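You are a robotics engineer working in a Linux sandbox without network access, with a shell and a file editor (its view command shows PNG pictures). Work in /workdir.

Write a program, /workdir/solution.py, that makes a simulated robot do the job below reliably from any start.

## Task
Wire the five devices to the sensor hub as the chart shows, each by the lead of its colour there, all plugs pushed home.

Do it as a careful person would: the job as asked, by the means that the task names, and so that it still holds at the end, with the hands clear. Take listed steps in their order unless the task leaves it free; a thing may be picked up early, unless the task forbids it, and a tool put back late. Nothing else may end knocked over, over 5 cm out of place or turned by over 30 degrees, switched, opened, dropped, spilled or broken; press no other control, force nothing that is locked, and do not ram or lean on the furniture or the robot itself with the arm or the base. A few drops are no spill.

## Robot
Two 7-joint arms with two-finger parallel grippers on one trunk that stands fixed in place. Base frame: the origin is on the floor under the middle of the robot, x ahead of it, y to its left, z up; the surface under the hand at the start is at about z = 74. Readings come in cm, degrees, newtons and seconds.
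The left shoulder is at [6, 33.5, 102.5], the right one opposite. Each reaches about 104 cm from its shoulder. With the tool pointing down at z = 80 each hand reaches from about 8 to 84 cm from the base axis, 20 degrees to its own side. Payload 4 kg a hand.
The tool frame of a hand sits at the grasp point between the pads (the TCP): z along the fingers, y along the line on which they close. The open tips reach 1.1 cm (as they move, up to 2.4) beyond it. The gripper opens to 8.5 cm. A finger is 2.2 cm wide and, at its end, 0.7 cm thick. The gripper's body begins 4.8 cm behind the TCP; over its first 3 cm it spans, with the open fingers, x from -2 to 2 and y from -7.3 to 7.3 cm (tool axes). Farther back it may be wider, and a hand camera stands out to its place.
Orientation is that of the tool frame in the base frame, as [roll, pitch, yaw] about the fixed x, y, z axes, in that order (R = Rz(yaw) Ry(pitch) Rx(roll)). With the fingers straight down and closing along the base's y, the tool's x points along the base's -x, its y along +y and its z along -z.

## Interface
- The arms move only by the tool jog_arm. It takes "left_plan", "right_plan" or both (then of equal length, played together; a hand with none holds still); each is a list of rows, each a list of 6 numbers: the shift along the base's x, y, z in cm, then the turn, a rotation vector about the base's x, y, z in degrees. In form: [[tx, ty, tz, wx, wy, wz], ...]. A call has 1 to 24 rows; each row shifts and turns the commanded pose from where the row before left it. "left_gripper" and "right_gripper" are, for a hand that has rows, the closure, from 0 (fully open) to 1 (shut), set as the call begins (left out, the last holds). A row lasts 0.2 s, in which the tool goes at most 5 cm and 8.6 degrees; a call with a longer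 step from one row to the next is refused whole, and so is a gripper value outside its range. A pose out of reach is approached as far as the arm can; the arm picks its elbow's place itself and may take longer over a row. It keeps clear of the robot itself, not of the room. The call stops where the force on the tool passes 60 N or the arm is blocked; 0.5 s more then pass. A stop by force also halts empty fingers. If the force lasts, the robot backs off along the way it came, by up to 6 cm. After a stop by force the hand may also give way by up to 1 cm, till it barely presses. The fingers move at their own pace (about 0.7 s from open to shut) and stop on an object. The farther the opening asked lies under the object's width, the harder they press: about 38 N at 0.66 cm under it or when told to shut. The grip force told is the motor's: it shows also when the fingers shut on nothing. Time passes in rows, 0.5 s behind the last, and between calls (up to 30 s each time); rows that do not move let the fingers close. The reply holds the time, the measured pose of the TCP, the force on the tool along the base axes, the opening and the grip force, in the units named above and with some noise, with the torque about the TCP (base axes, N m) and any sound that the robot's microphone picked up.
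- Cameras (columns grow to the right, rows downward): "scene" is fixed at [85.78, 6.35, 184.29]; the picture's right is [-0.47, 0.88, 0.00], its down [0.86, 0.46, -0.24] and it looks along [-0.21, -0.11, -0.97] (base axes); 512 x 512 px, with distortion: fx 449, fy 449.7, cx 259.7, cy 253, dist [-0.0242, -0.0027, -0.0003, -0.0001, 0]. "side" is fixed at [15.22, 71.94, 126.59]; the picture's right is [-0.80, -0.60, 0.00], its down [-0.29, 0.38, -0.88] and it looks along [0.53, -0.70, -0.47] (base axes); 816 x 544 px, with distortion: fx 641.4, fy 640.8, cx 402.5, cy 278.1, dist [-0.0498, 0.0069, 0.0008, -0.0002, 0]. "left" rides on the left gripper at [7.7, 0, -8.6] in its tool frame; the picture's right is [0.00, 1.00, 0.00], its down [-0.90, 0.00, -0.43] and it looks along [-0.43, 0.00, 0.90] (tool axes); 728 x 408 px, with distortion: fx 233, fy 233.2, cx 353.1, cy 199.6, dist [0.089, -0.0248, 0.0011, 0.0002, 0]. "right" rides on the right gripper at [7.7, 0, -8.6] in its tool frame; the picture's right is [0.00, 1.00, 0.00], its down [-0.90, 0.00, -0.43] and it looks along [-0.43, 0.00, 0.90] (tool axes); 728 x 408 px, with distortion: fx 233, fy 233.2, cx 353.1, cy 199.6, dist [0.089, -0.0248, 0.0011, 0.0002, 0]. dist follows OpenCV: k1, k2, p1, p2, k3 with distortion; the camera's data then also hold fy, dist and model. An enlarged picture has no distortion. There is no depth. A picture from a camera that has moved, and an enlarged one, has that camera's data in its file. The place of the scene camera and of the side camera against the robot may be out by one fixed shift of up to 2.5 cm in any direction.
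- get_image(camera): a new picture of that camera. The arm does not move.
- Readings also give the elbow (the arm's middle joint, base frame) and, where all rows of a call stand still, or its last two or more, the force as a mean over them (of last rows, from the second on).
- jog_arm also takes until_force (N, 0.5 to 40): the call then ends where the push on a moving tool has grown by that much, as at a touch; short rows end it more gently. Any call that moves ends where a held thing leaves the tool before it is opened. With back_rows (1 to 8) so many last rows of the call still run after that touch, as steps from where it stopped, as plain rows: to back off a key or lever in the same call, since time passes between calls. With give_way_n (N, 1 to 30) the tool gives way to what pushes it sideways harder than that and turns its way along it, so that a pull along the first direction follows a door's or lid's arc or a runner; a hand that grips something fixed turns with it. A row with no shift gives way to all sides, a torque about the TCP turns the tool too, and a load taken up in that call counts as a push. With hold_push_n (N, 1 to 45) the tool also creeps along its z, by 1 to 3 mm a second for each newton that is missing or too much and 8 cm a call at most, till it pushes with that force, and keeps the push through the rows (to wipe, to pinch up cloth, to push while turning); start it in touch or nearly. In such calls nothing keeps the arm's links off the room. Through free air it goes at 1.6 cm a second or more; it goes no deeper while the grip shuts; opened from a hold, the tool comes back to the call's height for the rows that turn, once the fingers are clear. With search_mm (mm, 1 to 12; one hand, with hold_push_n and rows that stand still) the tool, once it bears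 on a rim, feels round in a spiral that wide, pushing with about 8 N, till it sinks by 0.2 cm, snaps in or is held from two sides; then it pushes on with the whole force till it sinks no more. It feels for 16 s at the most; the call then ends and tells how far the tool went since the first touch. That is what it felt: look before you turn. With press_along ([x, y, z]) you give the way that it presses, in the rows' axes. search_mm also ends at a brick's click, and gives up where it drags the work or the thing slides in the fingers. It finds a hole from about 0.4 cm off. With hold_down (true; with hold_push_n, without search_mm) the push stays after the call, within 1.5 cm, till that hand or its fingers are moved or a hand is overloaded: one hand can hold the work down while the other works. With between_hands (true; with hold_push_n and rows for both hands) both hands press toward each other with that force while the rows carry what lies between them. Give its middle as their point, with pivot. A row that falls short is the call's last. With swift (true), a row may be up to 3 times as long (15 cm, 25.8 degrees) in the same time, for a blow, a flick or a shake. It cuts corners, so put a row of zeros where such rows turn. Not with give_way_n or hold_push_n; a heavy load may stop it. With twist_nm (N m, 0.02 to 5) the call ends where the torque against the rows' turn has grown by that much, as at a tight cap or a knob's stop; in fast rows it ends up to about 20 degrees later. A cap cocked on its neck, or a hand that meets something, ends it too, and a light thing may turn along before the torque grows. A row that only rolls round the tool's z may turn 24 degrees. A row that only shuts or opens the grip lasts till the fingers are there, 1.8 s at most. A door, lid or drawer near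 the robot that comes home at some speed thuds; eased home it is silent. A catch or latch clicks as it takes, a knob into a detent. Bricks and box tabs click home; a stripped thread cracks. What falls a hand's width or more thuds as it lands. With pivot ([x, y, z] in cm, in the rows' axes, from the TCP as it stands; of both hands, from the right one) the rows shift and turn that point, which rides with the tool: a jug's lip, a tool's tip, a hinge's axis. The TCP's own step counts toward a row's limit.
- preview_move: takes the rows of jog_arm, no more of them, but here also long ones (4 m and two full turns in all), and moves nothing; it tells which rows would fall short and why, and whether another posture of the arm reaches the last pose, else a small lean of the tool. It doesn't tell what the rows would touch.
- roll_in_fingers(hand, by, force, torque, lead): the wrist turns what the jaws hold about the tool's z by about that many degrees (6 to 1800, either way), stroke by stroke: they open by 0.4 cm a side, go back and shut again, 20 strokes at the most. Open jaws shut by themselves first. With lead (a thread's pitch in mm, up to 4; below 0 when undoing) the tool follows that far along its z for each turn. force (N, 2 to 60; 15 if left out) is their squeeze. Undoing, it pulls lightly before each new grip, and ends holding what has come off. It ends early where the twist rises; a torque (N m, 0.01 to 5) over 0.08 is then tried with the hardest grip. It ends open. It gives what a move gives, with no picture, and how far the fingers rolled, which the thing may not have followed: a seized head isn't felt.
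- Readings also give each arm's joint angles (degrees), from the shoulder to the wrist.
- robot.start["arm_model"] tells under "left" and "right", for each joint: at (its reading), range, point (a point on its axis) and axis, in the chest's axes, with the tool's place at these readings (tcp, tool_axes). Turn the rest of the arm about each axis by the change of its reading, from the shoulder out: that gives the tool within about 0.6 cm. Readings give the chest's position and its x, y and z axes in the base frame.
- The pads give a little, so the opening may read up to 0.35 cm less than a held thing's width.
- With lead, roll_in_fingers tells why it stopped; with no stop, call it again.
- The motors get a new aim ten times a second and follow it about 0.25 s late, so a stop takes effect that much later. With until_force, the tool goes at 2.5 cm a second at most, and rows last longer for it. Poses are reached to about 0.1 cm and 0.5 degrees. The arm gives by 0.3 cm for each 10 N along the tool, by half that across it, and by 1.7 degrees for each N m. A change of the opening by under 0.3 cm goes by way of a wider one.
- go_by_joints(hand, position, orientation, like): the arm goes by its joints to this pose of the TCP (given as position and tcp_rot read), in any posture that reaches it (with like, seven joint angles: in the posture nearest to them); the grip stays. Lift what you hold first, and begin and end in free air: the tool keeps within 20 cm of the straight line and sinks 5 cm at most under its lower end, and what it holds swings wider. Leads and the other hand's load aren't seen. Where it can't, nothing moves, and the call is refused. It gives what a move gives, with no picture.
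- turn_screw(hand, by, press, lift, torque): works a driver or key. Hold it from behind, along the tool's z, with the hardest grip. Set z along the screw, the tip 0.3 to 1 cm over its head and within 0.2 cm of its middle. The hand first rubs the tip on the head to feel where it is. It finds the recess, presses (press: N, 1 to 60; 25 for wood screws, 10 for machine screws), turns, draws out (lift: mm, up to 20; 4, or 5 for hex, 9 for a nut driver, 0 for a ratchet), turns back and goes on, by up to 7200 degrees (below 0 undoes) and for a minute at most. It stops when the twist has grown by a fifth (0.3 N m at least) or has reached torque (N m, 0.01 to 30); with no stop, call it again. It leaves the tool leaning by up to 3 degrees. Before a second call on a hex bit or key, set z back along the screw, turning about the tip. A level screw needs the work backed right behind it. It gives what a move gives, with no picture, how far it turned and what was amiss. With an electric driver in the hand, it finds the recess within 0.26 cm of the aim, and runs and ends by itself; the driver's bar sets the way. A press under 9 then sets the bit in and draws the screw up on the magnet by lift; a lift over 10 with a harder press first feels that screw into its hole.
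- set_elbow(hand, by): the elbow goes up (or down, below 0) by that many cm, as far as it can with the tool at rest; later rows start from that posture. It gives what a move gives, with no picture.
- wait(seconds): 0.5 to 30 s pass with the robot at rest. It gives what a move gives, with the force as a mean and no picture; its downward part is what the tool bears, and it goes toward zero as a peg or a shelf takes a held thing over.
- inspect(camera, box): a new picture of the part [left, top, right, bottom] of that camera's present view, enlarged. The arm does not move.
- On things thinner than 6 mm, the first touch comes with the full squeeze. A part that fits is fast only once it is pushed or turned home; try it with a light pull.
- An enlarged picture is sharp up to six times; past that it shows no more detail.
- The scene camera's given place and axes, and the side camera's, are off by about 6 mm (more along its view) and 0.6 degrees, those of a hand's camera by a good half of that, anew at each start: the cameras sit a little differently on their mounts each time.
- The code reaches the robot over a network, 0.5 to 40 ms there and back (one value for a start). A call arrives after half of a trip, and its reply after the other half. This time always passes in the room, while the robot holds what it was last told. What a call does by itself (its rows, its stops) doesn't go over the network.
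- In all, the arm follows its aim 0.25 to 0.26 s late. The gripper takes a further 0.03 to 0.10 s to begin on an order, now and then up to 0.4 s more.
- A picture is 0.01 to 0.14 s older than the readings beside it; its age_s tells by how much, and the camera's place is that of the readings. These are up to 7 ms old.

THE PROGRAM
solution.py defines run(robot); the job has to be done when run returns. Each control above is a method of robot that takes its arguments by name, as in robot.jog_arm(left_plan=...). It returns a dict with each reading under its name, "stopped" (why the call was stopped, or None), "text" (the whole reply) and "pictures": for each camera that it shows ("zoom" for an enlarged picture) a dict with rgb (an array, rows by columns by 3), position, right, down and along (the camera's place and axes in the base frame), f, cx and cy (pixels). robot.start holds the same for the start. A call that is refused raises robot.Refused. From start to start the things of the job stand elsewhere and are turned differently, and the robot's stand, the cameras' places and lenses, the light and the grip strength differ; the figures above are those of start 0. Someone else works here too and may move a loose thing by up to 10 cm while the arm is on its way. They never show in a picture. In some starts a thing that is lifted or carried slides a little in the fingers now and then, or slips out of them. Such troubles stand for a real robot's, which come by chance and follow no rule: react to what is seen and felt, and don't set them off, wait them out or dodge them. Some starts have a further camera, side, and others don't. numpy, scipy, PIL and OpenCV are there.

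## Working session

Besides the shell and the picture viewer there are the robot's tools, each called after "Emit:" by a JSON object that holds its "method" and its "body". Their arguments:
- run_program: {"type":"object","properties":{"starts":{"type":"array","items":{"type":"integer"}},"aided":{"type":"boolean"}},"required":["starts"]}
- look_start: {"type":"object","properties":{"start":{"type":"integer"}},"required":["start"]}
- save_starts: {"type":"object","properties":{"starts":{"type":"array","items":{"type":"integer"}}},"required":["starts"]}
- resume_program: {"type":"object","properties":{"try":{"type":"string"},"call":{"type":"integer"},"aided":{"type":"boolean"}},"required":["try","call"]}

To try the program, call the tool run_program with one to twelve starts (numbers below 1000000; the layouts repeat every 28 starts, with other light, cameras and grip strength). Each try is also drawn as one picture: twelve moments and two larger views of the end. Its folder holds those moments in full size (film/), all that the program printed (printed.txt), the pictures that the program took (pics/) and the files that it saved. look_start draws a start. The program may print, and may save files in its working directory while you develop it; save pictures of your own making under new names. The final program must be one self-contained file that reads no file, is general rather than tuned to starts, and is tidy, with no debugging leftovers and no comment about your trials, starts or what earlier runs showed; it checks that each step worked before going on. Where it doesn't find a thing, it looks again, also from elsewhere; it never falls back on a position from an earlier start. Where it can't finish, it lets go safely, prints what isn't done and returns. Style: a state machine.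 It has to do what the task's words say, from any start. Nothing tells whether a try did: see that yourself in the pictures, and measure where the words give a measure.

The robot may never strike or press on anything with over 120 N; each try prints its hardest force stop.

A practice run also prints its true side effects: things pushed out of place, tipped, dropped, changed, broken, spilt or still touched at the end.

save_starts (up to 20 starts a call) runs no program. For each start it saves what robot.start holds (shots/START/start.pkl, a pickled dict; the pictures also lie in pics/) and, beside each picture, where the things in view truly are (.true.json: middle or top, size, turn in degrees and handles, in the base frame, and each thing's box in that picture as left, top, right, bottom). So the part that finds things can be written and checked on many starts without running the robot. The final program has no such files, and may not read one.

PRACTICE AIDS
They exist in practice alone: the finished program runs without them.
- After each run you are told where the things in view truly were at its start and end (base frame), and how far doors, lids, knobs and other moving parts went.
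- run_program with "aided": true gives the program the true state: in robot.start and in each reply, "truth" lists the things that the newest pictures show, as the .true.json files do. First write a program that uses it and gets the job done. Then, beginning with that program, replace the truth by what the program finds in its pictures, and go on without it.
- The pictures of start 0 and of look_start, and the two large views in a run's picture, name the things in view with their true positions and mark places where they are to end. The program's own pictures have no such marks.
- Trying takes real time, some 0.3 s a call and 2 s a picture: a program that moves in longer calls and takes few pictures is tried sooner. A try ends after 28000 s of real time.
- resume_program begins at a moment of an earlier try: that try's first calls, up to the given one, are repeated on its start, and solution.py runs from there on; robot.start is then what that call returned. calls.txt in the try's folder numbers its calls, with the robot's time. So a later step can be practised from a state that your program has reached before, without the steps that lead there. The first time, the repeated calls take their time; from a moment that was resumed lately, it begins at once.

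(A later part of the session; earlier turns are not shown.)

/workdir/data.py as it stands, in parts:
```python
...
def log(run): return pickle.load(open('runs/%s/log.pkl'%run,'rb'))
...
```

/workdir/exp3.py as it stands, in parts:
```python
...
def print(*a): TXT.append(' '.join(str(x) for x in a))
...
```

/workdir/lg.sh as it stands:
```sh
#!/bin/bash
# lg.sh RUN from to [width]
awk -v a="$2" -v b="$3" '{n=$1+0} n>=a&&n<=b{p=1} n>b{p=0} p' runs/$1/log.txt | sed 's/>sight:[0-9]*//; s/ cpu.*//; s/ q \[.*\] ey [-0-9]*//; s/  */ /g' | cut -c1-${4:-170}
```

View /workdir/runs/027_start117/film.png

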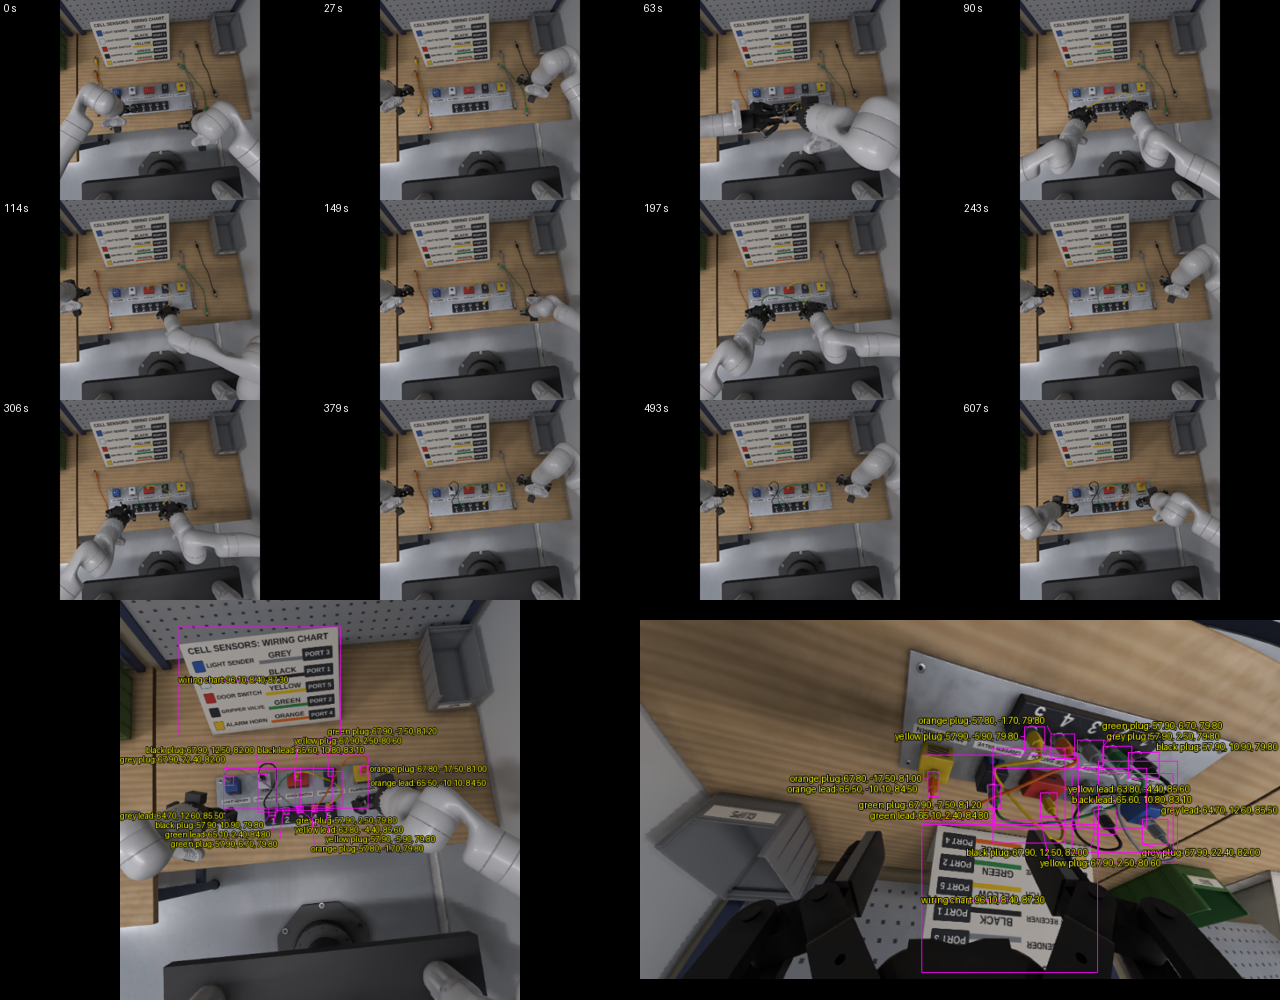

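Emit:
{"method": "run_program", "body": {"starts": [124,125,126,127,128,129,130,131,132,133,134,135], "aided": false}}

```text
start 124: the program ran to its end; ended at 616 s after 391 calls; force stops 0; side effects: none; picture: runs/028_start124/film.png
truly, at the start (base frame, cm): grey lead middle [55.0, -31.8, 74.5]; grey plug middle [38.1, -28.2, 74.7], turned -168.0 degrees; grey plug middle [70.6, -38.8, 74.8], turned -39.0 degrees; black lead middle [74.9, -43.2, 74.3]; black plug middle [57.5, -42.9, 74.7], turned -167.0 degrees; black plug middle [92.3, -43.4, 74.7], turned -167.0 degrees; yellow lead middle [55.7, 27.6, 74.3]; yellow plug middle [38.6, 24.3, 74.7], turned -157.0 degrees; yellow plug middle [72.8, 30.9, 74.7], turned -147.0 degrees; green lead middle [71.2, -30.7, 74.3]; green plug middle [54.7, -36.3, 74.7], turned -141.0 degrees; green plug middle [88.1, -26.8, 74.7], turned -162.0 degrees; orange lead middle [59.9, 35.3, 74.3]; orange plug middle [42.5, 35.5, 74.7], turned -169.0 degrees; orange plug middle [77.3, 35.0, 74.7], turned -159.0 degrees; wiring chart middle [77.0, 2.7, 87.3], turned -92.0 degrees
truly, at the end (base frame, cm): grey lead middle [54.7, 7.8, 85.6]; grey plug middle [57.9, 17.5, 82.0], turned 129.0 degrees; grey plug middle [47.8, -2.5, 79.8], turned -68.0 degrees; black lead middle [55.8, 6.0, 83.6]; black plug middle [57.9, 7.5, 82.0], turned 55.0 degrees; black plug middle [47.8, 5.9, 79.8], turned -5.0 degrees; yellow lead middle [53.9, -9.4, 85.4]; yellow plug middle [47.9, -10.9, 79.8], turned -85.0 degrees; yellow plug middle [57.9, -2.5, 80.6], turned -38.0 degrees; green lead middle [55.3, -2.6, 85.3]; green plug middle [47.9, 1.7, 79.8], turned 80.0 degrees; green plug middle [57.9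, -12.5, 81.2], turned 19.0 degrees; orange lead middle [55.9, -15.0, 84.6]; orange plug middle [57.9, -22.5, 81.0], turned -69.0 degrees; orange plug middle [47.9, -6.7, 79.8], turned 0.0 degrees; wiring chart middle [77.0, 2.7, 87.3], turned -92.0 degrees
169 266 pick: a move was stopped: stopped in row 8 (right hand): the held thing left the tool; the commanded pose is now the measured one
391 605 end: filled 10 setbacks 1

start 125: the program ran to its end; ended at 600 s after 382 calls; force stops 0; side effects: none; picture: runs/028_start125/film.png
truly, at the start (base frame, cm): grey lead middle [66.1, -22.7, 74.3]; grey plug middle [48.8, -20.4, 74.7], turned -175.0 degrees; grey plug middle [83.3, -24.9, 74.7], turned -172.0 degrees; black lead middle [69.1, -34.9, 74.3]; black plug middle [51.8, -36.8, 74.7], turned -160.0 degrees; black plug middle [86.4, -33.0, 74.7], turned -160.0 degrees; yellow lead middle [62.7, 36.6, 74.3]; yellow plug middle [45.3, 36.7, 74.7], turned -168.0 degrees; yellow plug middle [80.1, 36.5, 74.7], turned -159.0 degrees; green lead middle [66.5, -29.0, 74.3]; green plug middle [49.1, -29.0, 74.7], turned -165.0 degrees; green plug middle [83.9, -29.0, 74.7], turned -165.0 degrees; orange lead middle [66.0, 41.8, 74.3]; orange plug middle [48.7, 40.4, 74.7], turned -163.0 degrees; orange plug middle [83.4, 43.1, 74.7], turned -154.0 degrees; wiring chart middle [82.6, 4.5, 87.3], turned -76.0 degrees
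truly, at the end (base frame, cm): grey lead middle [59.6, 17.7, 85.6]; grey plug middle [62.9, 27.4, 82.0], turned 68.0 degrees; grey plug middle [52.9, 7.5, 79.8], turned -3.0 degrees; black lead middle [60.7, 15.9, 83.7]; black plug middle [62.9, 17.5, 82.0], turned 55.0 degrees; black plug middle [52.8, 15.8, 79.8], turned -6.0 degrees; yellow lead middle [58.8, 0.7, 85.7]; yellow plug middle [52.9, -0.9, 79.8], turned -80.0 degrees; yellow plug middle [62.9, 7.5, 80.6], turned -33.0 degrees; green lead middle [60.0, 7.3, 85.0]; green plug middle [52.9, 11.7, 79.8], turned 79.0 degrees; green plug middle [62.8, -2.5, 81.2], turned 19.0 degrees; orange lead middle [60.6, -5.1, 84.6]; orange plug middle [62.9, -12.5, 81.0], turned -70.0 degrees; orange plug middle [52.9, 3.3, 79.8], turned -10.0 degrees; wiring chart middle [82.6, 4.5, 87.3], turned -76.0 degrees
382 589 end: filled 10 setbacks 0

start 126: the program ran to its end; ended at 592 s after 380 calls; force stops 0; side effects: none; picture: runs/028_start126/film.png
truly, at the start (base frame, cm): grey lead middle [66.9, -27.9, 74.3]; grey plug middle [49.5, -26.9, 74.7], turned -171.0 degrees; grey plug middle [84.2, -29.0, 74.7], turned -168.0 degrees; black lead middle [63.3, -38.4, 74.3]; black plug middle [45.9, -38.2, 74.7], turned -167.0 degrees; black plug middle [80.7, -38.5, 74.7], turned -167.0 degrees; yellow lead middle [58.4, 31.1, 74.3]; yellow plug middle [41.0, 30.1, 74.7], turned -164.0 degrees; yellow plug middle [75.7, 32.0, 74.7], turned -155.0 degrees; green lead middle [69.1, -32.2, 74.3]; green plug middle [51.7, -31.3, 74.7], turned -170.0 degrees; green plug middle [86.5, -33.2, 74.7], turned -170.0 degrees; orange lead middle [56.5, 40.0, 74.3]; orange plug middle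 [39.2, 37.9, 74.7], turned -161.0 degrees; orange plug middle [73.8, 42.1, 74.7], turned -151.0 degrees
truly, at the end (base frame, cm): grey lead middle [54.7, 12.7, 85.5]; grey plug middle [57.9, 22.4, 82.0], turned 69.0 degrees; grey plug middle [47.9, 2.5, 79.8], turned -4.0 degrees; black lead middle [55.9, 11.2, 83.7]; black plug middle [57.9, 12.5, 82.0], turned 56.0 degrees; black plug middle [47.9, 10.9, 79.8], turned -3.0 degrees; yellow lead middle [53.8, -4.4, 85.4]; yellow plug middle [47.8, -5.9, 79.8], turned -81.0 degrees; yellow plug middle [57.9, 2.5, 80.6], turned -42.0 degrees; green lead middle [55.1, 2.4, 84.8]; green plug middle [47.9, 6.7, 79.8], turned 80.0 degrees; green plug middle [57.9, -7.5, 81.2], turned 22.0 degrees; orange lead middle [55.6, -10.1, 84.4]; orange plug middle [57.8, -17.5, 81.0], turned -69.0 degrees; orange plug middle [47.9, -1.7, 79.8], turned -13.0 degrees
380 580 end: filled 10 setbacks 0

start 127: the program ran to its end; ended at 603 s after 384 calls; force stops 0; side effects: none; picture: runs/028_start127/film.png
truly, at the start (base frame, cm): grey lead middle [71.1, -13.4, 74.7]; grey plug middle [55.9, -6.8, 75.5], turned 97.0 degrees; grey plug middle [88.3, -13.9, 74.7], turned -166.0 degrees; black lead middle [62.6, -30.4, 74.3]; black plug middle [45.3, -32.2, 74.7], turned -161.0 degrees; black plug middle [79.9, -28.6, 74.7], turned -161.0 degrees; yellow lead middle [61.2, 42.4, 74.3]; yellow plug middle [44.4, 37.9, 74.7], turned -153.0 degrees; yellow plug middle [78.1, 46.9, 74.7], turned -143.0 degrees; green lead middle [64.9, -17.1, 74.3]; green plug middle [48.3, -22.4, 74.7], turned -157.0 degrees; green plug middle [81.5, -12.0, 74.7], turned -158.0 degrees; orange lead middle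 [78.9, 49.4, 74.3]; orange plug middle [61.9, 53.0, 74.7], turned -179.0 degrees; orange plug middle [96.0, 45.9, 74.7], turned -170.0 degrees
truly, at the end (base frame, cm): grey lead middle [59.7, 22.6, 85.5]; grey plug middle [62.9, 32.4, 82.0], turned 69.0 degrees; grey plug middle [52.9, 12.5, 79.8], turned -2.0 degrees; black lead middle [60.8, 21.1, 83.5]; black plug middle [62.9, 22.5, 82.0], turned 55.0 degrees; black plug middle [52.9, 20.9, 79.8], turned -1.0 degrees; yellow lead middle [59.0, 5.7, 85.6]; yellow plug middle [52.9, 4.1, 79.8], turned -80.0 degrees; yellow plug middle [62.9, 12.5, 80.6], turned -39.0 degrees; green lead middle [60.1, 12.4, 84.9]; green plug middle [52.8, 16.7, 79.8], turned 80.0 degrees; green plug middle [62.9, 2.5, 81.2], turned 17.0 degrees; orange lead middle [60.6, -0.1, 84.5]; orange plug middle [62.9, -7.5, 81.0], turned -69.0 degrees; orange plug middle [52.9, 8.3, 79.8], turned -17.0 degrees; wiring chart middle [88.9, 16.9, 87.3], turned -99.0 degrees
384 592 end: filled 10 setbacks 0

start 128: the program ran to its end; ended at 598 s after 390 calls; force stops 0; side effects: none; picture: runs/028_start128/film.png
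truly, at the start (base frame, cm): grey lead middle [60.1, -21.3, 74.3]; grey plug middle [43.0, -24.5, 74.7], turned -157.0 degrees; grey plug middle [77.2, -18.2, 74.7], turned -154.0 degrees; black lead middle [60.0, -37.8, 74.3]; black plug middle [43.2, -42.3, 74.7], turned -151.0 degrees; black plug middle [76.8, -33.2, 74.7], turned -151.0 degrees; yellow lead middle [63.5, 41.4, 74.3]; yellow plug middle [46.1, 40.9, 74.7], turned -166.0 degrees; yellow plug middle [80.9, 41.9, 74.7], turned -157.0 degrees; green lead middle [62.7, -27.2, 74.3]; green plug middle [45.7, -30.9, 74.7], turned -154.0 degrees; green plug middle [79.7, -23.4, 74.7], turned -154.0 degrees; orange lead middle [73.1, 44.6, 74.3]; orange plug middle [55.8, 46.4, 74.7], turned -174.0 degrees; orange plug middle [90.4, 42.8, 74.7], turned -164.0 degrees; wiring chart middle [81.0, 12.0, 87.3], turned -77.0 degrees
truly, at the end (base frame, cm): grey lead middle [54.5, 17.6, 85.5]; grey plug middle [57.9, 27.4, 82.0], turned 69.0 degrees; grey plug middle [47.8, 7.5, 79.8], turned -7.0 degrees; black lead middle [55.8, 16.0, 83.7]; black plug middle [57.9, 17.5, 82.0], turned 56.0 degrees; black plug middle [47.9, 15.8, 79.8], turned -4.0 degrees; yellow lead middle [53.7, 0.6, 85.6]; yellow plug middle [47.9, -0.9, 79.8], turned -81.0 degrees; yellow plug middle [57.9, 7.5, 80.6], turned -37.0 degrees; green lead middle [55.0, 7.4, 84.8]; green plug middle [47.9, 11.7, 79.8], turned 89.0 degrees; green plug middle [57.9, -2.5, 81.2], turned 20.0 degrees; orange lead middle [55.5, -5.1, 84.6]; orange plug middle [57.9, -12.5, 81.0], turned -70.0 degrees; orange plug middle [47.8, 3.3, 79.8], turned -12.0 degrees; wiring chart middle [81.0, 12.0, 87.3], turned -77.0 degrees
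390 587 end: filled 10 setbacks 0

start 129: the program ran to its end; ended at 579 s after 384 calls; force stops 0; side effects: none; picture: runs/028_start129/film.png
truly, at the start (base frame, cm): grey lead middle [56.2, -26.0, 74.3]; grey plug middle [39.0, -28.7, 74.7], turned -153.0 degrees; grey plug middle [73.0, -21.6, 74.7], turned -125.0 degrees; black lead middle [64.7, -40.6, 74.3]; black plug middle [47.5, -43.1, 74.7], turned -158.0 degrees; black plug middle [81.9, -38.1, 74.7], turned -158.0 degrees; yellow lead middle [64.1, 32.8, 74.3]; yellow plug middle [46.7, 33.2, 74.7], turned -169.0 degrees; yellow plug middle [81.5, 32.4, 74.7], turned -160.0 degrees; green lead middle [62.8, -34.1, 74.3]; green plug middle [45.5, -36.4, 74.7], turned -159.0 degrees; green plug middle [80.0, -31.9, 74.7], turned -159.0 degrees; orange lead middle [61.5, 38.4, 74.3]; orange plug middle [44.1, 39.0, 74.7], turned -170.0 degrees; orange plug middle [78.9, 37.8, 74.7], turned -160.0 degrees
truly, at the end (base frame, cm): grey lead middle [54.7, 12.7, 85.6]; grey plug middle [57.9, 22.5, 82.0], turned 69.0 degrees; grey plug middle [47.9, 2.5, 79.8], turned -9.0 degrees; black lead middle [55.9, 11.1, 83.6]; black plug middle [57.9, 12.5, 82.0], turned 55.0 degrees; black plug middle [47.9, 10.9, 79.8], turned -4.0 degrees; yellow lead middle [53.9, -4.5, 85.3]; yellow plug middle [47.9, -5.9, 79.8], turned -81.0 degrees; yellow plug middle [57.9, 2.5, 80.6], turned -38.0 degrees; green lead middle [55.3, 2.4, 85.0]; green plug middle [47.9, 6.7, 79.8], turned 80.0 degrees; green plug middle [57.9, -7.5, 81.2], turned 16.0 degrees; orange lead middle [55.8, -10.1, 84.3]; orange plug middle [57.9, -17.5, 81.0], turned -70.0 degrees; orange plug middle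 [47.9, -1.7, 79.8], turned -15.0 degrees
384 569 end: filled 10 setbacks 0

start 130: the program ran to its end; ended at 623 s after 401 calls; force stops 0; side effects: none; picture: runs/028_start130/film.png
truly, at the start (base frame, cm): grey lead middle [77.2, -25.9, 74.3]; grey plug middle [60.2, -29.9, 74.7], turned -154.0 degrees; grey plug middle [94.1, -21.9, 74.7], turned -151.0 degrees; black lead middle [84.2, -32.5, 74.3]; black plug middle [67.7, -38.0, 74.7], turned -148.0 degrees; black plug middle [100.7, -27.1, 74.7], turned -148.0 degrees; yellow lead middle [74.3, 36.5, 74.3]; yellow plug middle [56.9, 35.7, 74.7], turned -165.0 degrees; yellow plug middle [91.7, 37.2, 74.7], turned -156.0 degrees; green lead middle [68.5, -31.7, 74.3]; green plug middle [52.2, -37.9, 74.7], turned -146.0 degrees; green plug middle [84.8, -25.6, 74.7], turned -146.0 degrees; orange lead middle [77.7, 43.2, 74.3]; orange plug middle [60.4, 41.4, 74.7], turned -162.0 degrees; orange plug middle [95.0, 45.0, 74.7], turned -152.0 degrees
truly, at the end (base frame, cm): grey lead middle [64.7, 12.6, 85.7]; grey plug middle [67.9, 22.4, 82.0], turned 69.0 degrees; grey plug middle [57.9, 2.5, 79.8], turned -7.0 degrees; black lead middle [65.8, 11.0, 83.7]; black plug middle [67.9, 12.5, 82.0], turned 55.0 degrees; black plug middle [57.9, 10.9, 79.8], turned -8.0 degrees; yellow lead middle [63.7, -4.4, 85.5]; yellow plug middle [57.9, -5.9, 79.8], turned -80.0 degrees; yellow plug middle [67.8, 2.5, 80.6], turned -38.0 degrees; green lead middle [65.2, 2.4, 85.4]; green plug middle [57.9, 6.7, 79.8], turned 80.0 degrees; green plug middle [67.9, -7.5, 81.2], turned 5.0 degrees; orange lead middle [65.6, -10.1, 84.5]; orange plug middle [67.9, -17.5, 81.0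], turned -70.0 degrees; orange plug middle [57.9, -1.7, 79.8], turned -11.0 degrees; wiring chart middle [95.2, 7.2, 87.3], turned -103.0 degrees
401 612 end: filled 10 setbacks 0

start 131: the program ran to its end; ended at 652 s after 425 calls; force stops 0; side effects: none; picture: runs/028_start131/film.png
truly, at the start (base frame, cm): grey lead middle [81.8, -19.4, 74.3]; grey plug middle [64.5, -21.5, 74.7], turned -161.0 degrees; grey plug middle [99.1, -17.2, 74.7], turned -158.0 degrees; black lead middle [86.2, -31.0, 74.4]; black plug middle [69.1, -30.0, 74.8], turned -13.0 degrees; black plug middle [103.5, -29.6, 74.7], turned -165.0 degrees; yellow lead middle [76.0, 36.6, 74.3]; yellow plug middle [58.6, 35.9, 74.7], turned -176.0 degrees; yellow plug middle [93.4, 37.1, 74.7], turned -169.0 degrees; green lead middle [68.9, -33.5, 74.3]; green plug middle [52.3, -38.4, 74.7], turned 159.0 degrees; green plug middle [85.7, -28.7, 74.7], turned -119.0 degrees; orange lead middle [65.7, 41.5, 74.3]; orange plug middle [48.9, 37.1, 74.7], turned -154.0 degrees; orange plug middle [82.7, 45.4, 74.7], turned -153.0 degrees; wiring chart middle [82.9, 9.0, 87.3], turned -86.0 degrees
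truly, at the end (base frame, cm): grey lead middle [65.4, 16.7, 85.6]; grey plug middle [67.9, 27.5, 82.0], turned 70.0 degrees; grey plug middle [57.9, 7.5, 79.8], turned -46.0 degrees; black lead middle [65.8, 16.0, 83.6]; black plug middle [67.9, 17.5, 82.0], turned 54.0 degrees; black plug middle [57.9, 15.9, 79.8], turned -6.0 degrees; yellow lead middle [63.7, 0.8, 85.6]; yellow plug middle [57.9, -0.9, 79.8], turned -80.0 degrees; yellow plug middle [67.9, 7.5, 80.6], turned -39.0 degrees; green lead middle [65.0, 7.7, 85.7]; green plug middle [57.9, 11.7, 79.8], turned 79.0 degrees; green plug middle [67.9, -2.5, 81.2], turned 16.0 degrees; orange lead middle [65.7, -5.1, 84.4]; orange plug middle [67.8, -12.5, 81.0], turned -70.0 degrees; orange plug middle [57.9, 3.3, 79.8], turned -14.0 degrees; wiring chart middle [82.9, 9.0, 87.3], turned -86.0 degrees
290 453 plug_in: the plug would not go home in this grip
425 642 end: filled 10 setbacks 1

start 132: the program ran to its end; ended at 591 s after 380 calls; force stops 0; side effects: none; picture: runs/028_start132/film.png
truly, at the start (base frame, cm): grey lead middle [62.1, -27.0, 74.3]; grey plug middle [44.7, -27.6, 74.7], turned -166.0 degrees; grey plug middle [79.5, -26.4, 74.7], turned -163.0 degrees; black lead middle [61.1, -38.8, 74.3]; black plug middle [43.7, -38.2, 74.7], turned -168.0 degrees; black plug middle [78.5, -39.3, 74.7], turned -168.0 degrees; yellow lead middle [66.0, 32.2, 74.3]; yellow plug middle [48.7, 34.8, 74.7], turned -176.0 degrees; yellow plug middle [83.2, 29.7, 74.7], turned -167.0 degrees; green lead middle [69.0, -33.4, 74.3]; green plug middle [51.6, -33.7, 74.7], turned -166.0 degrees; green plug middle [86.4, -33.2, 74.7], turned -166.0 degrees;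 orange lead middle [78.9, 39.5, 74.3]; orange plug middle [61.6, 41.6, 74.7], turned -175.0 degrees; orange plug middle [96.1, 37.4, 74.7], turned -165.0 degrees
truly, at the end (base frame, cm): grey lead middle [59.6, 12.7, 85.5]; grey plug middle [62.9, 22.5, 82.0], turned 69.0 degrees; grey plug middle [52.9, 2.5, 79.8], turned -6.0 degrees; black lead middle [61.0, 11.1, 83.5]; black plug middle [62.9, 12.5, 82.0], turned 55.0 degrees; black plug middle [52.9, 10.9, 79.8], turned -2.0 degrees; yellow lead middle [59.0, -4.5, 85.3]; yellow plug middle [52.9, -5.9, 79.8], turned -80.0 degrees; yellow plug middle [62.9, 2.5, 80.6], turned -38.0 degrees; green lead middle [60.2, 2.4, 85.0]; green plug middle [52.9, 6.7, 79.8], turned 80.0 degrees; green plug middle [62.9, -7.5, 81.2], turned 17.0 degrees; orange lead middle [60.7, -10.1, 84.4]; orange plug middle [62.9, -17.5, 81.0], turned -70.0 degrees; orange plug middle [52.9, -1.7, 79.8], turned -9.0 degrees; wiring chart middle [84.1, 2.5, 87.3], turned -100.0 degrees
380 580 end: filled 10 setbacks 0

start 133: the program ran to its end; ended at 594 s after 381 calls; force stops 0; side effects: none; picture: runs/028_start133/film.png
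truly, at the start (base frame, cm): grey lead middle [62.9, -31.5, 74.3]; grey plug middle [45.5, -30.8, 74.7], turned -170.0 degrees; grey plug middle [80.3, -32.3, 74.7], turned -167.0 degrees; black lead middle [70.0, -43.7, 74.3]; black plug middle [52.6, -43.5, 74.7], turned -167.0 degrees; black plug middle [87.4, -43.9, 74.7], turned -167.0 degrees; yellow lead middle [63.6, 28.5, 74.3]; yellow plug middle [46.4, 26.1, 74.7], turned -160.0 degrees; yellow plug middle [80.9, 30.9, 74.7], turned -150.0 degrees; green lead middle [67.2, -37.7, 74.3]; green plug middle [50.0, -35.7, 74.7], turned -173.0 degrees; green plug middle [84.5, -39.7, 74.7], turned -173.0 degrees; orange lead middle [56.2, 34.8, 74.3]; orange plug middle [38.9, 37.2, 74.7], turned -175.0 degrees; orange plug middle [73.4, 32.4, 74.7], turned -166.0 degrees
truly, at the end (base frame, cm): grey lead middle [54.6, 7.6, 85.5]; grey plug middle [57.9, 17.4, 82.0], turned 68.0 degrees; grey plug middle [47.9, -2.5, 79.8], turned -4.0 degrees; black lead middle [55.9, 6.1, 83.6]; black plug middle [57.9, 7.5, 82.0], turned 55.0 degrees; black plug middle [47.9, 5.9, 79.8], turned -3.0 degrees; yellow lead middle [53.8, -9.3, 85.6]; yellow plug middle [47.9, -10.9, 79.8], turned -85.0 degrees; yellow plug middle [57.8, -2.5, 80.6], turned -40.0 degrees; green lead middle [55.1, -2.7, 85.0]; green plug middle [47.9, 1.7, 79.8], turned 79.0 degrees; green plug middle [57.9, -12.5, 81.2], turned 19.0 degrees; orange lead middle [55.6, -15.1, 84.4]; orange plug middle [57.9, -22.5, 81.0], turned -70.0 degrees; orange plug middle [47.8, -6.7, 79.8], turned -14.0 degrees
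381 583 end: filled 10 setbacks 0

start 134: the program ran to its end; ended at 597 s after 387 calls; force stops 0; side effects: none; picture: runs/028_start134/film.png
truly, at the start (base frame, cm): grey lead middle [67.4, -33.2, 74.5]; grey plug middle [50.1, -34.4, 74.7], turned -71.0 degrees; grey plug middle [84.7, -32.4, 74.7], turned 128.0 degrees; black lead middle [84.8, -42.9, 74.3]; black plug middle [67.5, -44.6, 74.7], turned -161.0 degrees; black plug middle [102.1, -41.2, 74.7], turned -161.0 degrees; yellow lead middle [78.3, 27.6, 74.3]; yellow plug middle [60.9, 29.3, 74.7], turned -173.0 degrees; yellow plug middle [95.6, 25.9, 74.7], turned -164.0 degrees; green lead middle [65.7, -34.3, 74.3]; green plug middle [49.4, -28.2, 74.7], turned -167.0 degrees; green plug middle [82.2, -39.3, 74.7], turned -126.0 degrees; orange lead middle [78.0, 31.7, 74.3]; orange plug middle [60.7, 33.5, 74.7], turned -174.0 degrees; orange plug middle [95.3, 29.9, 74.7], turned -164.0 degrees; wiring chart middle [86.7, -3.3, 87.3], turned -80.0 degrees
truly, at the end (base frame, cm): grey lead middle [64.6, 7.7, 85.6]; grey plug middle [67.9, 17.4, 82.0], turned 69.0 degrees; grey plug middle [57.9, -2.5, 79.8], turned 4.0 degrees; black lead middle [65.8, 6.0, 83.6]; black plug middle [67.9, 7.5, 82.0], turned 55.0 degrees; black plug middle [57.9, 5.9, 79.8], turned -8.0 degrees; yellow lead middle [63.9, -9.6, 85.5]; yellow plug middle [57.9, -10.9, 79.8], turned -80.0 degrees; yellow plug middle [67.9, -2.5, 80.6], turned -25.0 degrees; green lead middle [65.4, -2.6, 85.3]; green plug middle [57.9, 1.7, 79.8], turned 79.0 degrees; green plug middle [67.9, -12.5, 81.2], turned 3.0 degrees; orange lead middle [65.7, -15.0, 84.6]; orange plug middle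 [67.9, -22.5, 81.0], turned -69.0 degrees; orange plug middle [57.8, -6.7, 79.8], turned 0.0 degrees; wiring chart middle [86.7, -3.3, 87.3], turned -80.0 degrees
269 423 catch: the plug was caught askew
387 587 end: filled 10 setbacks 1

start 135: the program ran to its end; ended at 614 s after 381 calls; force stops 0; side effects: none; picture: runs/028_start135/film.png
truly, at the start (base frame, cm): grey lead middle [71.3, -20.7, 74.3]; grey plug middle [54.2, -24.0, 74.7], turned -157.0 degrees; grey plug middle [88.4, -17.4, 74.7], turned -154.0 degrees; black lead middle [86.8, -25.0, 74.3]; black plug middle [69.4, -26.5, 74.7], turned -161.0 degrees; black plug middle [104.1, -23.4, 74.7], turned -161.0 degrees; yellow lead middle [75.5, 38.6, 74.3]; yellow plug middle [58.4, 35.5, 74.7], turned -158.0 degrees; yellow plug middle [92.6, 41.6, 74.7], turned -148.0 degrees; green lead middle [73.3, -31.3, 74.3]; green plug middle [55.9, -32.7, 74.7], turned -162.0 degrees; green plug middle [90.6, -29.9, 74.7], turned -162.0 degrees; orange lead middle [65.6, 44.5, 74.3]; orange plug middle [48.6, 41.1, 74.7], turned -156.0 degrees; orange plug middle [82.7, 47.9, 74.7], turned -147.0 degrees; wiring chart middle [88.5, 13.2, 87.3], turned -75.0 degrees
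truly, at the end (base frame, cm): grey lead middle [64.7, 17.7, 85.5]; grey plug middle [67.9, 27.4, 82.0], turned 70.0 degrees; grey plug middle [57.9, 7.5, 79.8], turned -5.0 degrees; black lead middle [65.8, 16.1, 83.6]; black plug middle [67.9, 17.5, 82.0], turned 55.0 degrees; black plug middle [57.9, 15.9, 79.8], turned -1.0 degrees; yellow lead middle [63.8, 0.5, 85.4]; yellow plug middle [57.9, -0.9, 79.8], turned -81.0 degrees; yellow plug middle [67.9, 7.5, 80.6], turned -37.0 degrees; green lead middle [65.3, 7.3, 84.9]; green plug middle [57.9, 11.7, 79.8], turned 79.0 degrees; green plug middle [67.9, -2.5, 81.2], turned 18.0 degrees; orange lead middle [65.7, -5.1, 84.4]; orange plug middle [67.9, -12.5, 81.0], turned -69.0 degrees; orange plug middle [57.9, 3.3, 79.8], turned -12.0 degrees; wiring chart middle [88.5, 13.2, 87.3], turned -75.0 degrees
381 603 end: filled 10 setbacks 0
```

```bash
cd /workdir; ./lg.sh 028_start131 262 296 200; echo; ./lg.sh 028_start134 256 280 200
```

```text
 262 fit catch:980 r grey score 0.72 col grey at [52.56 12.1 94.64] nose [-0.02 0.02 -1. ] moved [-0.04 0.47 -0.56] 
263 jog 417.8 catch:989>approach:1283 R [45.44, 8.92, 96.99] op 6.11 F [0, 0, -1] 
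 264 fit catch:990>calm:1150 r grey score 0.71 col grey at [52.56 11.92 94.67] nose [-0.02 0.01 -1. ] moved [-0. -0.18 0.03] 
 265 fit catch:990>calm:1150 r grey score 0.70 col grey at [52.55 11.94 94.68] nose [-0.02 0.02 -1. ] moved [-0.01 -0.07 0.03] 
266 jog 421.5 catch:991>approach:1283 R [52.1, 11.45, 96.72] op 6.11 F [0, -1, -1] 
 267 fit catch:992 r grey score 0.71 col grey at [52.51 11.92 94.68] nose [-0.02 0.01 -1. ] moved [-0.04 -0.01 0. ] 
268 jog 423.5 catch:993>approach:1283 R [51.89, 11.5, 96.77] op 6.11 F [0, -1, 0] 
269 jog 424.6 catch:994>close:1191 R [51.9, 11.5, 96.78] op 1.71 F [1, 0, 0] 
 270 fit catch:995>well_held:1318 r grey score 0.60 col black at [52.57 11.86 94.66] nose [-0.02 0.01 -1. ] moved [ 0.01 0.01 -0.01] 
 held tip [2.2 0. 4.45] nose [ 0.58 -0. 0.81]
271 jog 427.6 catch:998 L [52.8, 16.12, 105.01] op 1.50 F [0, 0, -1] 
272 jog 429.6 plug_in:1007 L [65.78, 28.41, 98.46] op 1.50 F [-1, 0, 0] 
273 jog 431.1 plug_in:1011>insert:1299 L [68.42, 30.65, 88.19] op 1.50 F [0, 0, 0] 
 274 fit plug_in:1011>insert:1300 l grey score 0.65 col black at [68.93 30.48 85.64] nose [ 0. -0.01 -1. ] moved [-0.11 0.06 0.09] 
 held tip [2.59 0. 4.71] nose [ 0.57 -0. 0.82]
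275 jog 433.2 plug_in:1011>insert:1302 L [68.43, 30.39, 86.23] op 1.48 F [0, 0, 0] 
276 jog 434.5 plug_in:1011>insert:1305 L [67.56, 27.66, 86.51] op 1.48 F [0, 0, 0] 
 277 fit plug_in:1011>insert:1306 l grey score 0.64 col black at [68.07 27.47 83.94] nose [ 0. -0.01 -1. ] moved [ 0.02 -0. -0.02] 
 held tip [2.58 0. 4.74] nose [ 0.56 -0. 0.83]
278 jog 436.4 plug_in:1011>insert:1308 L [67.37, 27.69, 86.06] op 1.48 F [-1, 0, 0] 
279 jog 438.1 plug_in:1011>insert:1310 L [67.36, 27.7, 85.12] op 1.48 F [-2, 1, 9] 
 depth 0.69
 depth 0.69
280 jog 439.8 plug_in:1011>insert:1312 L [67.31, 27.69, 84.61] op 1.48 F [-6, 2, 18] heard: snap
 depth 1.20
281 jog 441.2 plug_in:1015>release:1199 L [67.31, 27.69, 84.61] op 2.58 F [1, 1, 1] 
282 set 442.6 plug_in:1017 L [67.37, 27.76, 84.55] op 2.58 F [0, 0, 0] 
283 jog 443.9 plug_in:1017 L [64.05, 28.81, 88.47] op 2.58 F [0, 0, 0] 
284 jog 445.2 plug_in:1018 L [61.38, 29.7, 99.49] op 2.58 F [0, 0, 0] 
285 jog 447.0 plug_in:1020 L [61.95, 37.61, 102.21] op 2.58 F [0, 0, 0] 
286 jog 448.1 plug_in:1010>hover:1288 R [55.56, 7.27, 96.11] op 1.71 F [0, 1, 0] 
287 jog 449.6 plug_in:1011>insert:1299 R [54.2, 6.88, 85.69] op 1.71 F [0, 1, 0] 
 288 fit plug_in:1011>insert:1300 r grey score 0.53 col black at [54.88 6.99 83.59] nose [-0.01 0.01 -1. ] moved [-0.09 -0.03 0.01] 
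 289 fit plug_in:1011>insert:1300 r grey score 0.54 col grey at [53.22 6.69 83.5 ] nose [ 0.61 0.13 -0.78] moved [-1.75 -0.32 -0.08] 
 held tip [1.91 0. 4.01] nose [-0.06 0. 1. ]
290 jog 452.8 plug_in:1012>release:1199 R [54.21, 6.88, 85.73] op 3.26 F [0, 0, -1] 
!!! plug_in: the plug would not go home in this grip
291 wai 453.8 recover:1088 
292 jog 454.9 recover:1094>withdraw:1212 R [51.35, 6.3, 89.79] op 3.26 F [0, 0, 0] 
293 jog 456.2 recover:1094>withdraw:1213 R [51.5, 6.36, 99.12] op 3.26 F [0, 0, 0] 
294 jog 458.4 unplug:1027>rest:1202 R [59.45, -22.46, 102.08] op 3.26 F [0, 0, 0] 
295 jog 460.2 unplug:1029 L [62.87, 29.18, 99.61] op 2.99 F [1, 0, 0] 
296 jog 461.5 unplug:1030>approach:1283 L [63.92, 28.88, 88.81] op 2.99 F [0, 1, -1] 

256 jog 402.1 hand_over:965 R [46.85, -7.35, 121.57] op 3.16 F [0, 0, 0] 
257 jog 403.2 catch:978 R [46.85, -7.33, 121.56] op 6.02 F [0, 0, 0] 
258 go_ 409.6 catch:979 R [51.02, -10.95, 102.97] op 6.02 F [0, 1, 0] 
 259 fit catch:980 r grey score 0.73 col grey at [52.52 6.13 94.06] nose [-0.02 0.01 -1. ] moved [-0.08 1.49 -1.14] 
260 jog 412.4 catch:989>approach:1283 R [45.61, 2.8, 96.27] op 6.02 F [1, -1, -1] 
 261 fit catch:990>calm:1150 r grey score 0.66 col grey at [52.08 5.62 94.35] nose [ 0.03 0.02 -1. ] moved [-0.44 -0.5 0.29] 
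 262 fit catch:990>calm:1150 r grey score 0.67 col grey at [52.29 5.73 94.28] nose [-0.01 0.01 -1. ] moved [-0.01 -0.15 0.08] 
263 jog 416.4 catch:991>approach:1283 R [51.46, 5.43, 96.48] op 6.02 F [1, 0, -1] 
 264 fit catch:992 r grey score 0.66 col grey at [52.33 5.75 94.24] nose [-0.02 0.01 -1. ] moved [ 0.14 0.08 -0.07] 
265 jog 418.3 catch:993>approach:1283 R [51.69, 5.33, 96.38] op 6.02 F [-1, 0, 0] 
266 jog 419.4 catch:994>close:1191 R [51.69, 5.33, 96.38] op 1.73 F [0, 0, 0] 
 267 fit catch:995>well_held:1318 r grey score 0.50 col black at [51.98 5.39 94.51] nose [-0.02 0.07 -1. ] moved [-0.38 -0.3 0.27] 
 268 fit catch:995>well_held:1318 r grey score 0.50 col grey at [54.15 6.52 92.06] nose [ 0.4 0.23 -0.89] moved [ 1.79 0.83 -2.18] 
 held tip [0.51 0. 7.89] nose [0.12 0. 0.99]
269 jog 423.0 catch:996>release:1199 R [51.69, 5.33, 96.38] op 6.05 F [0, 0, 0] 
!!! catch: the plug was caught askew
270 wai 424.1 recover:1088 
271 jog 425.2 recover:1094>withdraw:1212 R [49.13, 4.05, 100.5] op 6.05 F [-1, -1, 0] 
272 jog 426.1 recover:1094>withdraw:1213 R [49.15, 4.03, 100.5] op 6.05 F [1, 1, 0] 
273 jog 426.9 catch:978 R [49.15, 4.03, 100.5] op 6.05 F [0, 0, 0] 
274 go_ 428.9 catch:979 R [51.03, -10.97, 102.99] op 6.05 F [0, -1, 1] 
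 275 fit catch:980 r grey score 0.73 col grey at [52.49 6.11 94.09] nose [-0.02 0.01 -1. ] moved [-0.11 1.47 -1.11] 
276 jog 431.9 catch:989>approach:1283 R [45.5, 2.87, 96.27] op 6.05 F [1, 0, 0] 
 277 fit catch:990>calm:1150 r grey score 0.66 col grey at [52.31 5.72 94.31] nose [-0.01 0.02 -1. ] moved [-0.18 -0.39 0.23] 
 278 fit catch:990>calm:1150 r grey score 0.66 col grey at [52.34 5.74 94.3 ] nose [-0.02 0.01 -1. ] moved [-0.06 -0.18 0.1 ] 
279 jog 436.1 catch:991>approach:1283 R [51.74, 5.39, 96.47] op 6.05 F [0, 0, 0] 
 280 fit catch:992 r grey score 0.65 col grey at [52.24 5.71 94.28] nose [-0. 0.01 -1. ] moved [-0.09 -0.01 -0.02] 
```

```bash
cd /workdir; cat t_show.py; cat data.py; python3 t_show.py 028_start131 277 288 289; cp v/a.png v/a1.png; python3 t_show.py 028_start134 264 267 268
```

```text
"""python3 t_show.py RUN n n n ... -> v/a.png with fits drawn"""
import sys
from data import *
def draw(g):
    p=pic(g); v=View(p).corrected(g.get('correction',np.zeros(6))); im=p['rgb'].copy()
    if 'fit' in g:
        pl=Plug(g['fit'][0],g['fit'][1]); a,b=v.project(np.array([pl.at(0),pl.at(5.6)])); cv2.line(im,tuple(int(x) for x in a),tuple(int(x) for x in b),(255,0,255),1); cv2.circle(im,tuple(int(x) for x in a),4,(255,0,0),1)
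    return im
if __name__=='__main__':
    ims=[];L=[]
    for a in sys.argv[1:]:
        if '_' in a: B=byn(a); continue
        g=B[int(a)]; ims.append(draw(g)); L.append('%s %s %s'%(a,g['tag'].split('>')[0],'%.2f'%g['fit'][2] if 'fit' in g else ''))
    sheet(ims,min(len(ims),3 if len(ims)<10 else 4),size=(480,330) if len(ims)<10 else (360,250),labels=L)
import pickle,numpy as np,cv2,glob
np.set_printoptions(suppress=True,precision=2,linewidth=200)
M={'DEBUG':True}; exec(compile(''.join(open(f).read() for f in sorted(glob.glob('/workdir/src/*.py'))),'/workdir/all.py','exec'),M); open('/workdir/all.py','w').write(''.join(open(f).read() for f in sorted(glob.glob('/workdir/src/*.py')))); globals().update({k:v for k,v in M.items() if not k.startswith('__')})
def log(run): return pickle.load(open('runs/%s/log.pkl'%run,'rb'))
def sheet(ims,cols,out='v/a.png',size=None,labels=None):
    if size is None: size=ims[0].shape[1::-1]
    T=[]
    for i,im in enumerate(ims):
        im=np.asarray(im); im=np.dstack([im]*3) if im.ndim==2 else im
        s=min(size[0]/im.shape[1],size[1]/im.shape[0]); t=np.zeros((size[1],size[0],3),np.uint8); r=cv2.resize(np.clip(im,0,255).astype(np.uint8),(max(1,int(im.shape[1]*s)),max(1,int(im.shape[0]*s))),interpolation=cv2.INTER_AREA if s<1 else cv2.INTER_LINEAR); t[:r.shape[0],:r.shape[1]]=r
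        if labels: cv2.putText(t,str(labels[i]),(3,13),0,.45,(0,0,0),3); cv2.putText(t,str(labels[i]),(3,13),0,.45,(255,255,0),1)
        T.append(t)
    while len(T)%cols: T.append(T[0]*0)
    cv2.imwrite(out,np.vstack([np.hstack(T[i:i+cols]) for i in range(0,len(T),cols)])[...,::-1])
def pic(g):
    p=dict(g['pic'])
    if 'jpg' in p: p['rgb']=cv2.imdecode(p['jpg'],1)[...,::-1].copy()
    return p
def byn(run): return {g['n']:g for g in log(run)}
```

View /workdir/v/a1.png

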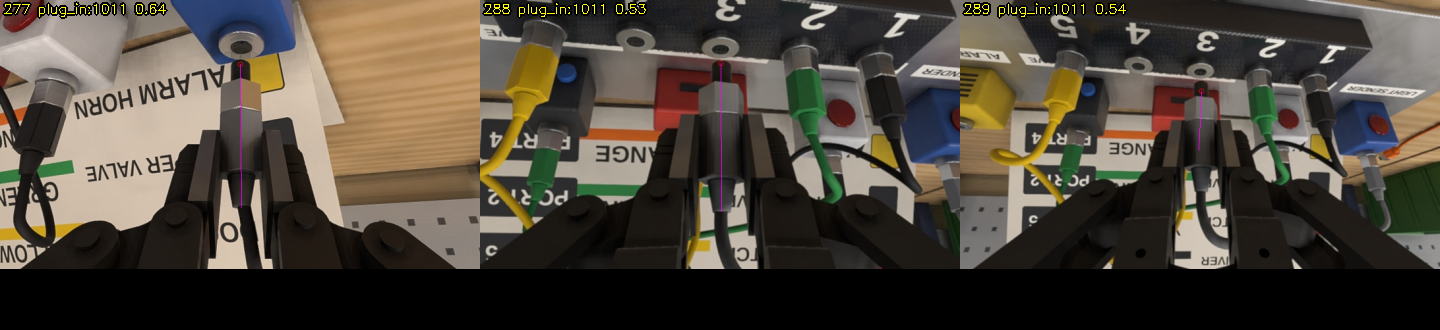

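View /workdir/v/a.png

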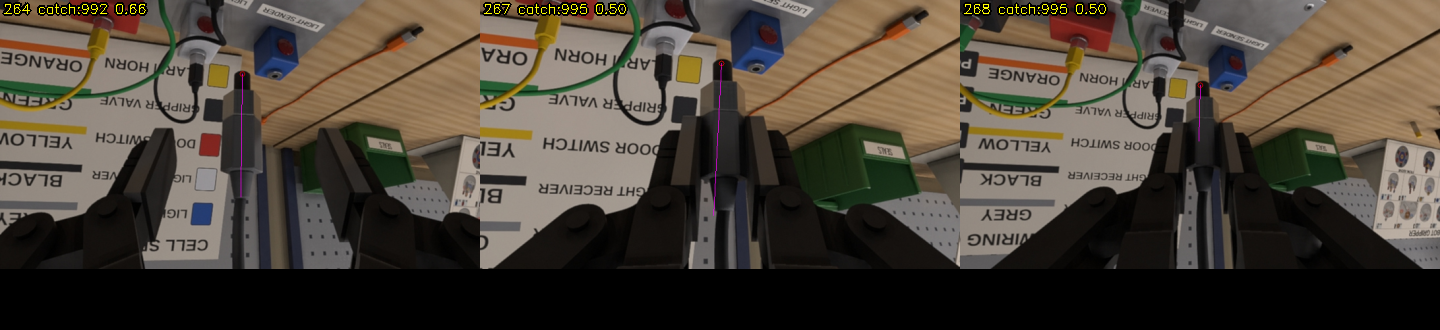

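```bash
cd /workdir; cat > t_inh.py <<'E'
from data import *
import re
rows=[]
for d in sorted(glob.glob('runs/02[4578]_*')):
    run=d[5:]; L=[g for g in log(run) if 'fit' in g]
    for i,g in enumerate(L):
        if list(g['reach'])==[0.8,0.3,1,3,10]:
            w=L[i+1] if i+1<len(L) and list(L[i+1]['reach'])==[2.5,0.3,3,3,40] and L[i+1]['n']==g['n']+1 else None
            rows.append((run,g['n'],g['row'],g['tag'].split(':')[0],g['fit'][2],w and w['fit'][2],w and np.linalg.norm(w['fit'][0]-g['fit'][0]),w and np.degrees(np.arccos(min(1,w['fit'][1]@g['fit'][1])))))
N='grey black yellow green orange'.split()
for r in range(5):
    s=np.array([x[4] for x in rows if x[2]==r]); print(N[r],len(s),np.percentile(s,[0,1,5,25,50,95]))
print(len([x for x in rows if x[5]]))
for x in rows:
    if x[5] and x[5]>x[4]-0.03 and x[6]>0.4: print(x[:4],np.round(x[4:],2))
pickle.dump(rows,open('inh.pkl','wb'))
E
python3 t_inh.py
```

```text
grey 273 [0.26 0.3  0.46 0.58 0.61 0.67]
black 299 [0.2  0.21 0.4  0.61 0.66 0.74]
yellow 290 [0.17 0.18 0.62 0.67 0.7  0.77]
green 310 [0.18 0.29 0.37 0.63 0.67 0.76]
orange 262 [0.34 0.37 0.61 0.65 0.68 0.76]
126
('025_start13', 198, 3, 'catch') [ 0.18  0.18  1.62 16.16]
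('025_start13', 238, 3, 'plug_in') [ 0.32  0.33  0.49 27.96]
('025_start13', 250, 3, 'plug_in') [ 0.29  0.3   0.44 28.52]
('025_start13', 471, 1, 'plug_in') [ 0.22  0.34  2.41 24.58]
('025_start13', 477, 1, 'plug_in') [ 0.21  0.36  3.06 32.48]
('025_start13', 483, 1, 'plug_in') [ 0.21  0.39  3.33 35.21]
('025_start13', 489, 1, 'plug_in') [ 0.22  0.35  2.11 42.46]
('025_start13', 495, 1, 'plug_in') [ 0.21  0.36  3.23 36.79]
('025_start13', 501, 1, 'plug_in') [ 0.2   0.24  1.   33.26]
('025_start14', 198, 3, 'catch') [ 0.42  0.41  2.2  10.11]
('025_start16', 403, 0, 'plug_in') [0.51 0.51 0.56 6.35]
('025_start17', 177, 3, 'catch') [ 0.2   0.29  3.13 45.36]
('025_start17', 282, 1, 'catch') [0.35 0.38 0.66 4.36]
('025_start17', 302, 1, 'catch') [ 0.34  0.37  3.22 40.01]
('025_start17', 316, 1, 'catch') [ 0.33  0.38  3.15 45.91]
('025_start17', 330, 1, 'catch') [ 0.34  0.37  3.24 39.51]
('025_start17', 344, 1, 'catch') [ 0.35  0.37  3.23 40.21]
('025_start17', 358, 1, 'catch') [ 0.34  0.37  3.07 44.31]
('025_start19', 327, 0, 'plug_in') [0.56 0.57 0.55 4.18]
('025_start19', 472, 4, 'plug_in') [ 0.48  0.65  1.68 18.41]
('025_start19', 502, 4, 'catch') [ 0.37  0.36  0.8  13.07]
('025_start19', 520, 4, 'plug_in') [ 0.36  0.43  2.43 30.06]
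('025_start19', 526, 4, 'plug_in') [ 0.36  0.43  1.06 30.54]
('025_start19', 532, 4, 'plug_in') [ 0.39  0.43  2.37 30.09]
('025_start19', 538, 4, 'plug_in') [ 0.34  0.44  1.16 32.25]
('025_start20', 260, 1, 'catch') [0.42 0.44 0.54 4.33]
('025_start20', 286, 1, 'catch') [ 0.22  0.3   4.04 30.  ]
('025_start21', 200, 3, 'catch') [ 0.33  0.35  1.45 38.43]
('025_start21', 231, 3, 'plug_in') [ 0.38  0.39  1.33 30.89]
('025_start21', 237, 3, 'plug_in') [ 0.38  0.39  1.37 35.25]
('025_start21', 243, 3, 'plug_in') [ 0.37  0.38  1.78 40.73]
('025_start21', 249, 3, 'plug_in') [ 0.38  0.39  1.62 33.45]
('025_start21', 255, 3, 'plug_in') [ 0.35  0.39  1.44 32.3 ]
('025_start21', 261, 3, 'plug_in') [ 0.38  0.39  1.27 35.79]
('025_start21', 687, 0, 'catch') [ 0.34  0.38  3.4  10.81]
('025_start24', 110, 2, 'catch') [ 0.19  0.23  1.74 39.78]
('025_start24', 115, 2, 'plug_in') [ 0.18  0.27  3.76 46.38]
('025_start24', 121, 2, 'plug_in') [ 0.17  0.25  2.53 29.4 ]
('025_start24', 127, 2, 'plug_in') [ 0.18  0.25  2.58 31.21]
('025_start24', 133, 2, 'plug_in') [ 0.17  0.22  2.83 29.36]
('025_start24', 139, 2, 'plug_in') [ 0.18  0.22  2.14 21.17]
('025_start25', 171, 3, 'catch') [ 0.26  0.3   2.86 46.9 ]
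('025_start25', 189, 3, 'plug_in') [ 0.34  0.38  1.19 10.74]
('025_start25', 399, 0, 'catch') [0.26 0.4  2.21 3.61]
('025_start25', 419, 0, 'plug_in') [ 0.3   0.28  2.64 49.99]
('025_start25', 425, 0, 'plug_in') [ 0.3   0.29  2.97 49.93]
('025_start25', 431, 0, 'plug_in') [ 0.29  0.3   2.93 49.56]
('025_start25', 437, 0, 'plug_in') [ 0.31  0.34  2.37 47.59]
('025_start25', 443, 0, 'plug_in') [ 0.31  0.3   3.01 47.28]
('025_start25', 449, 0, 'plug_in') [ 0.29  0.3   3.09 49.61]
('027_start115', 267, 0, 'catch') [0.51 0.68 0.93 5.88]
('028_start131', 288, 0, 'plug_in') [ 0.53  0.54  1.69 39.31]
('028_start134', 267, 0, 'catch') [ 0.5   0.5   3.46 27.03]
```

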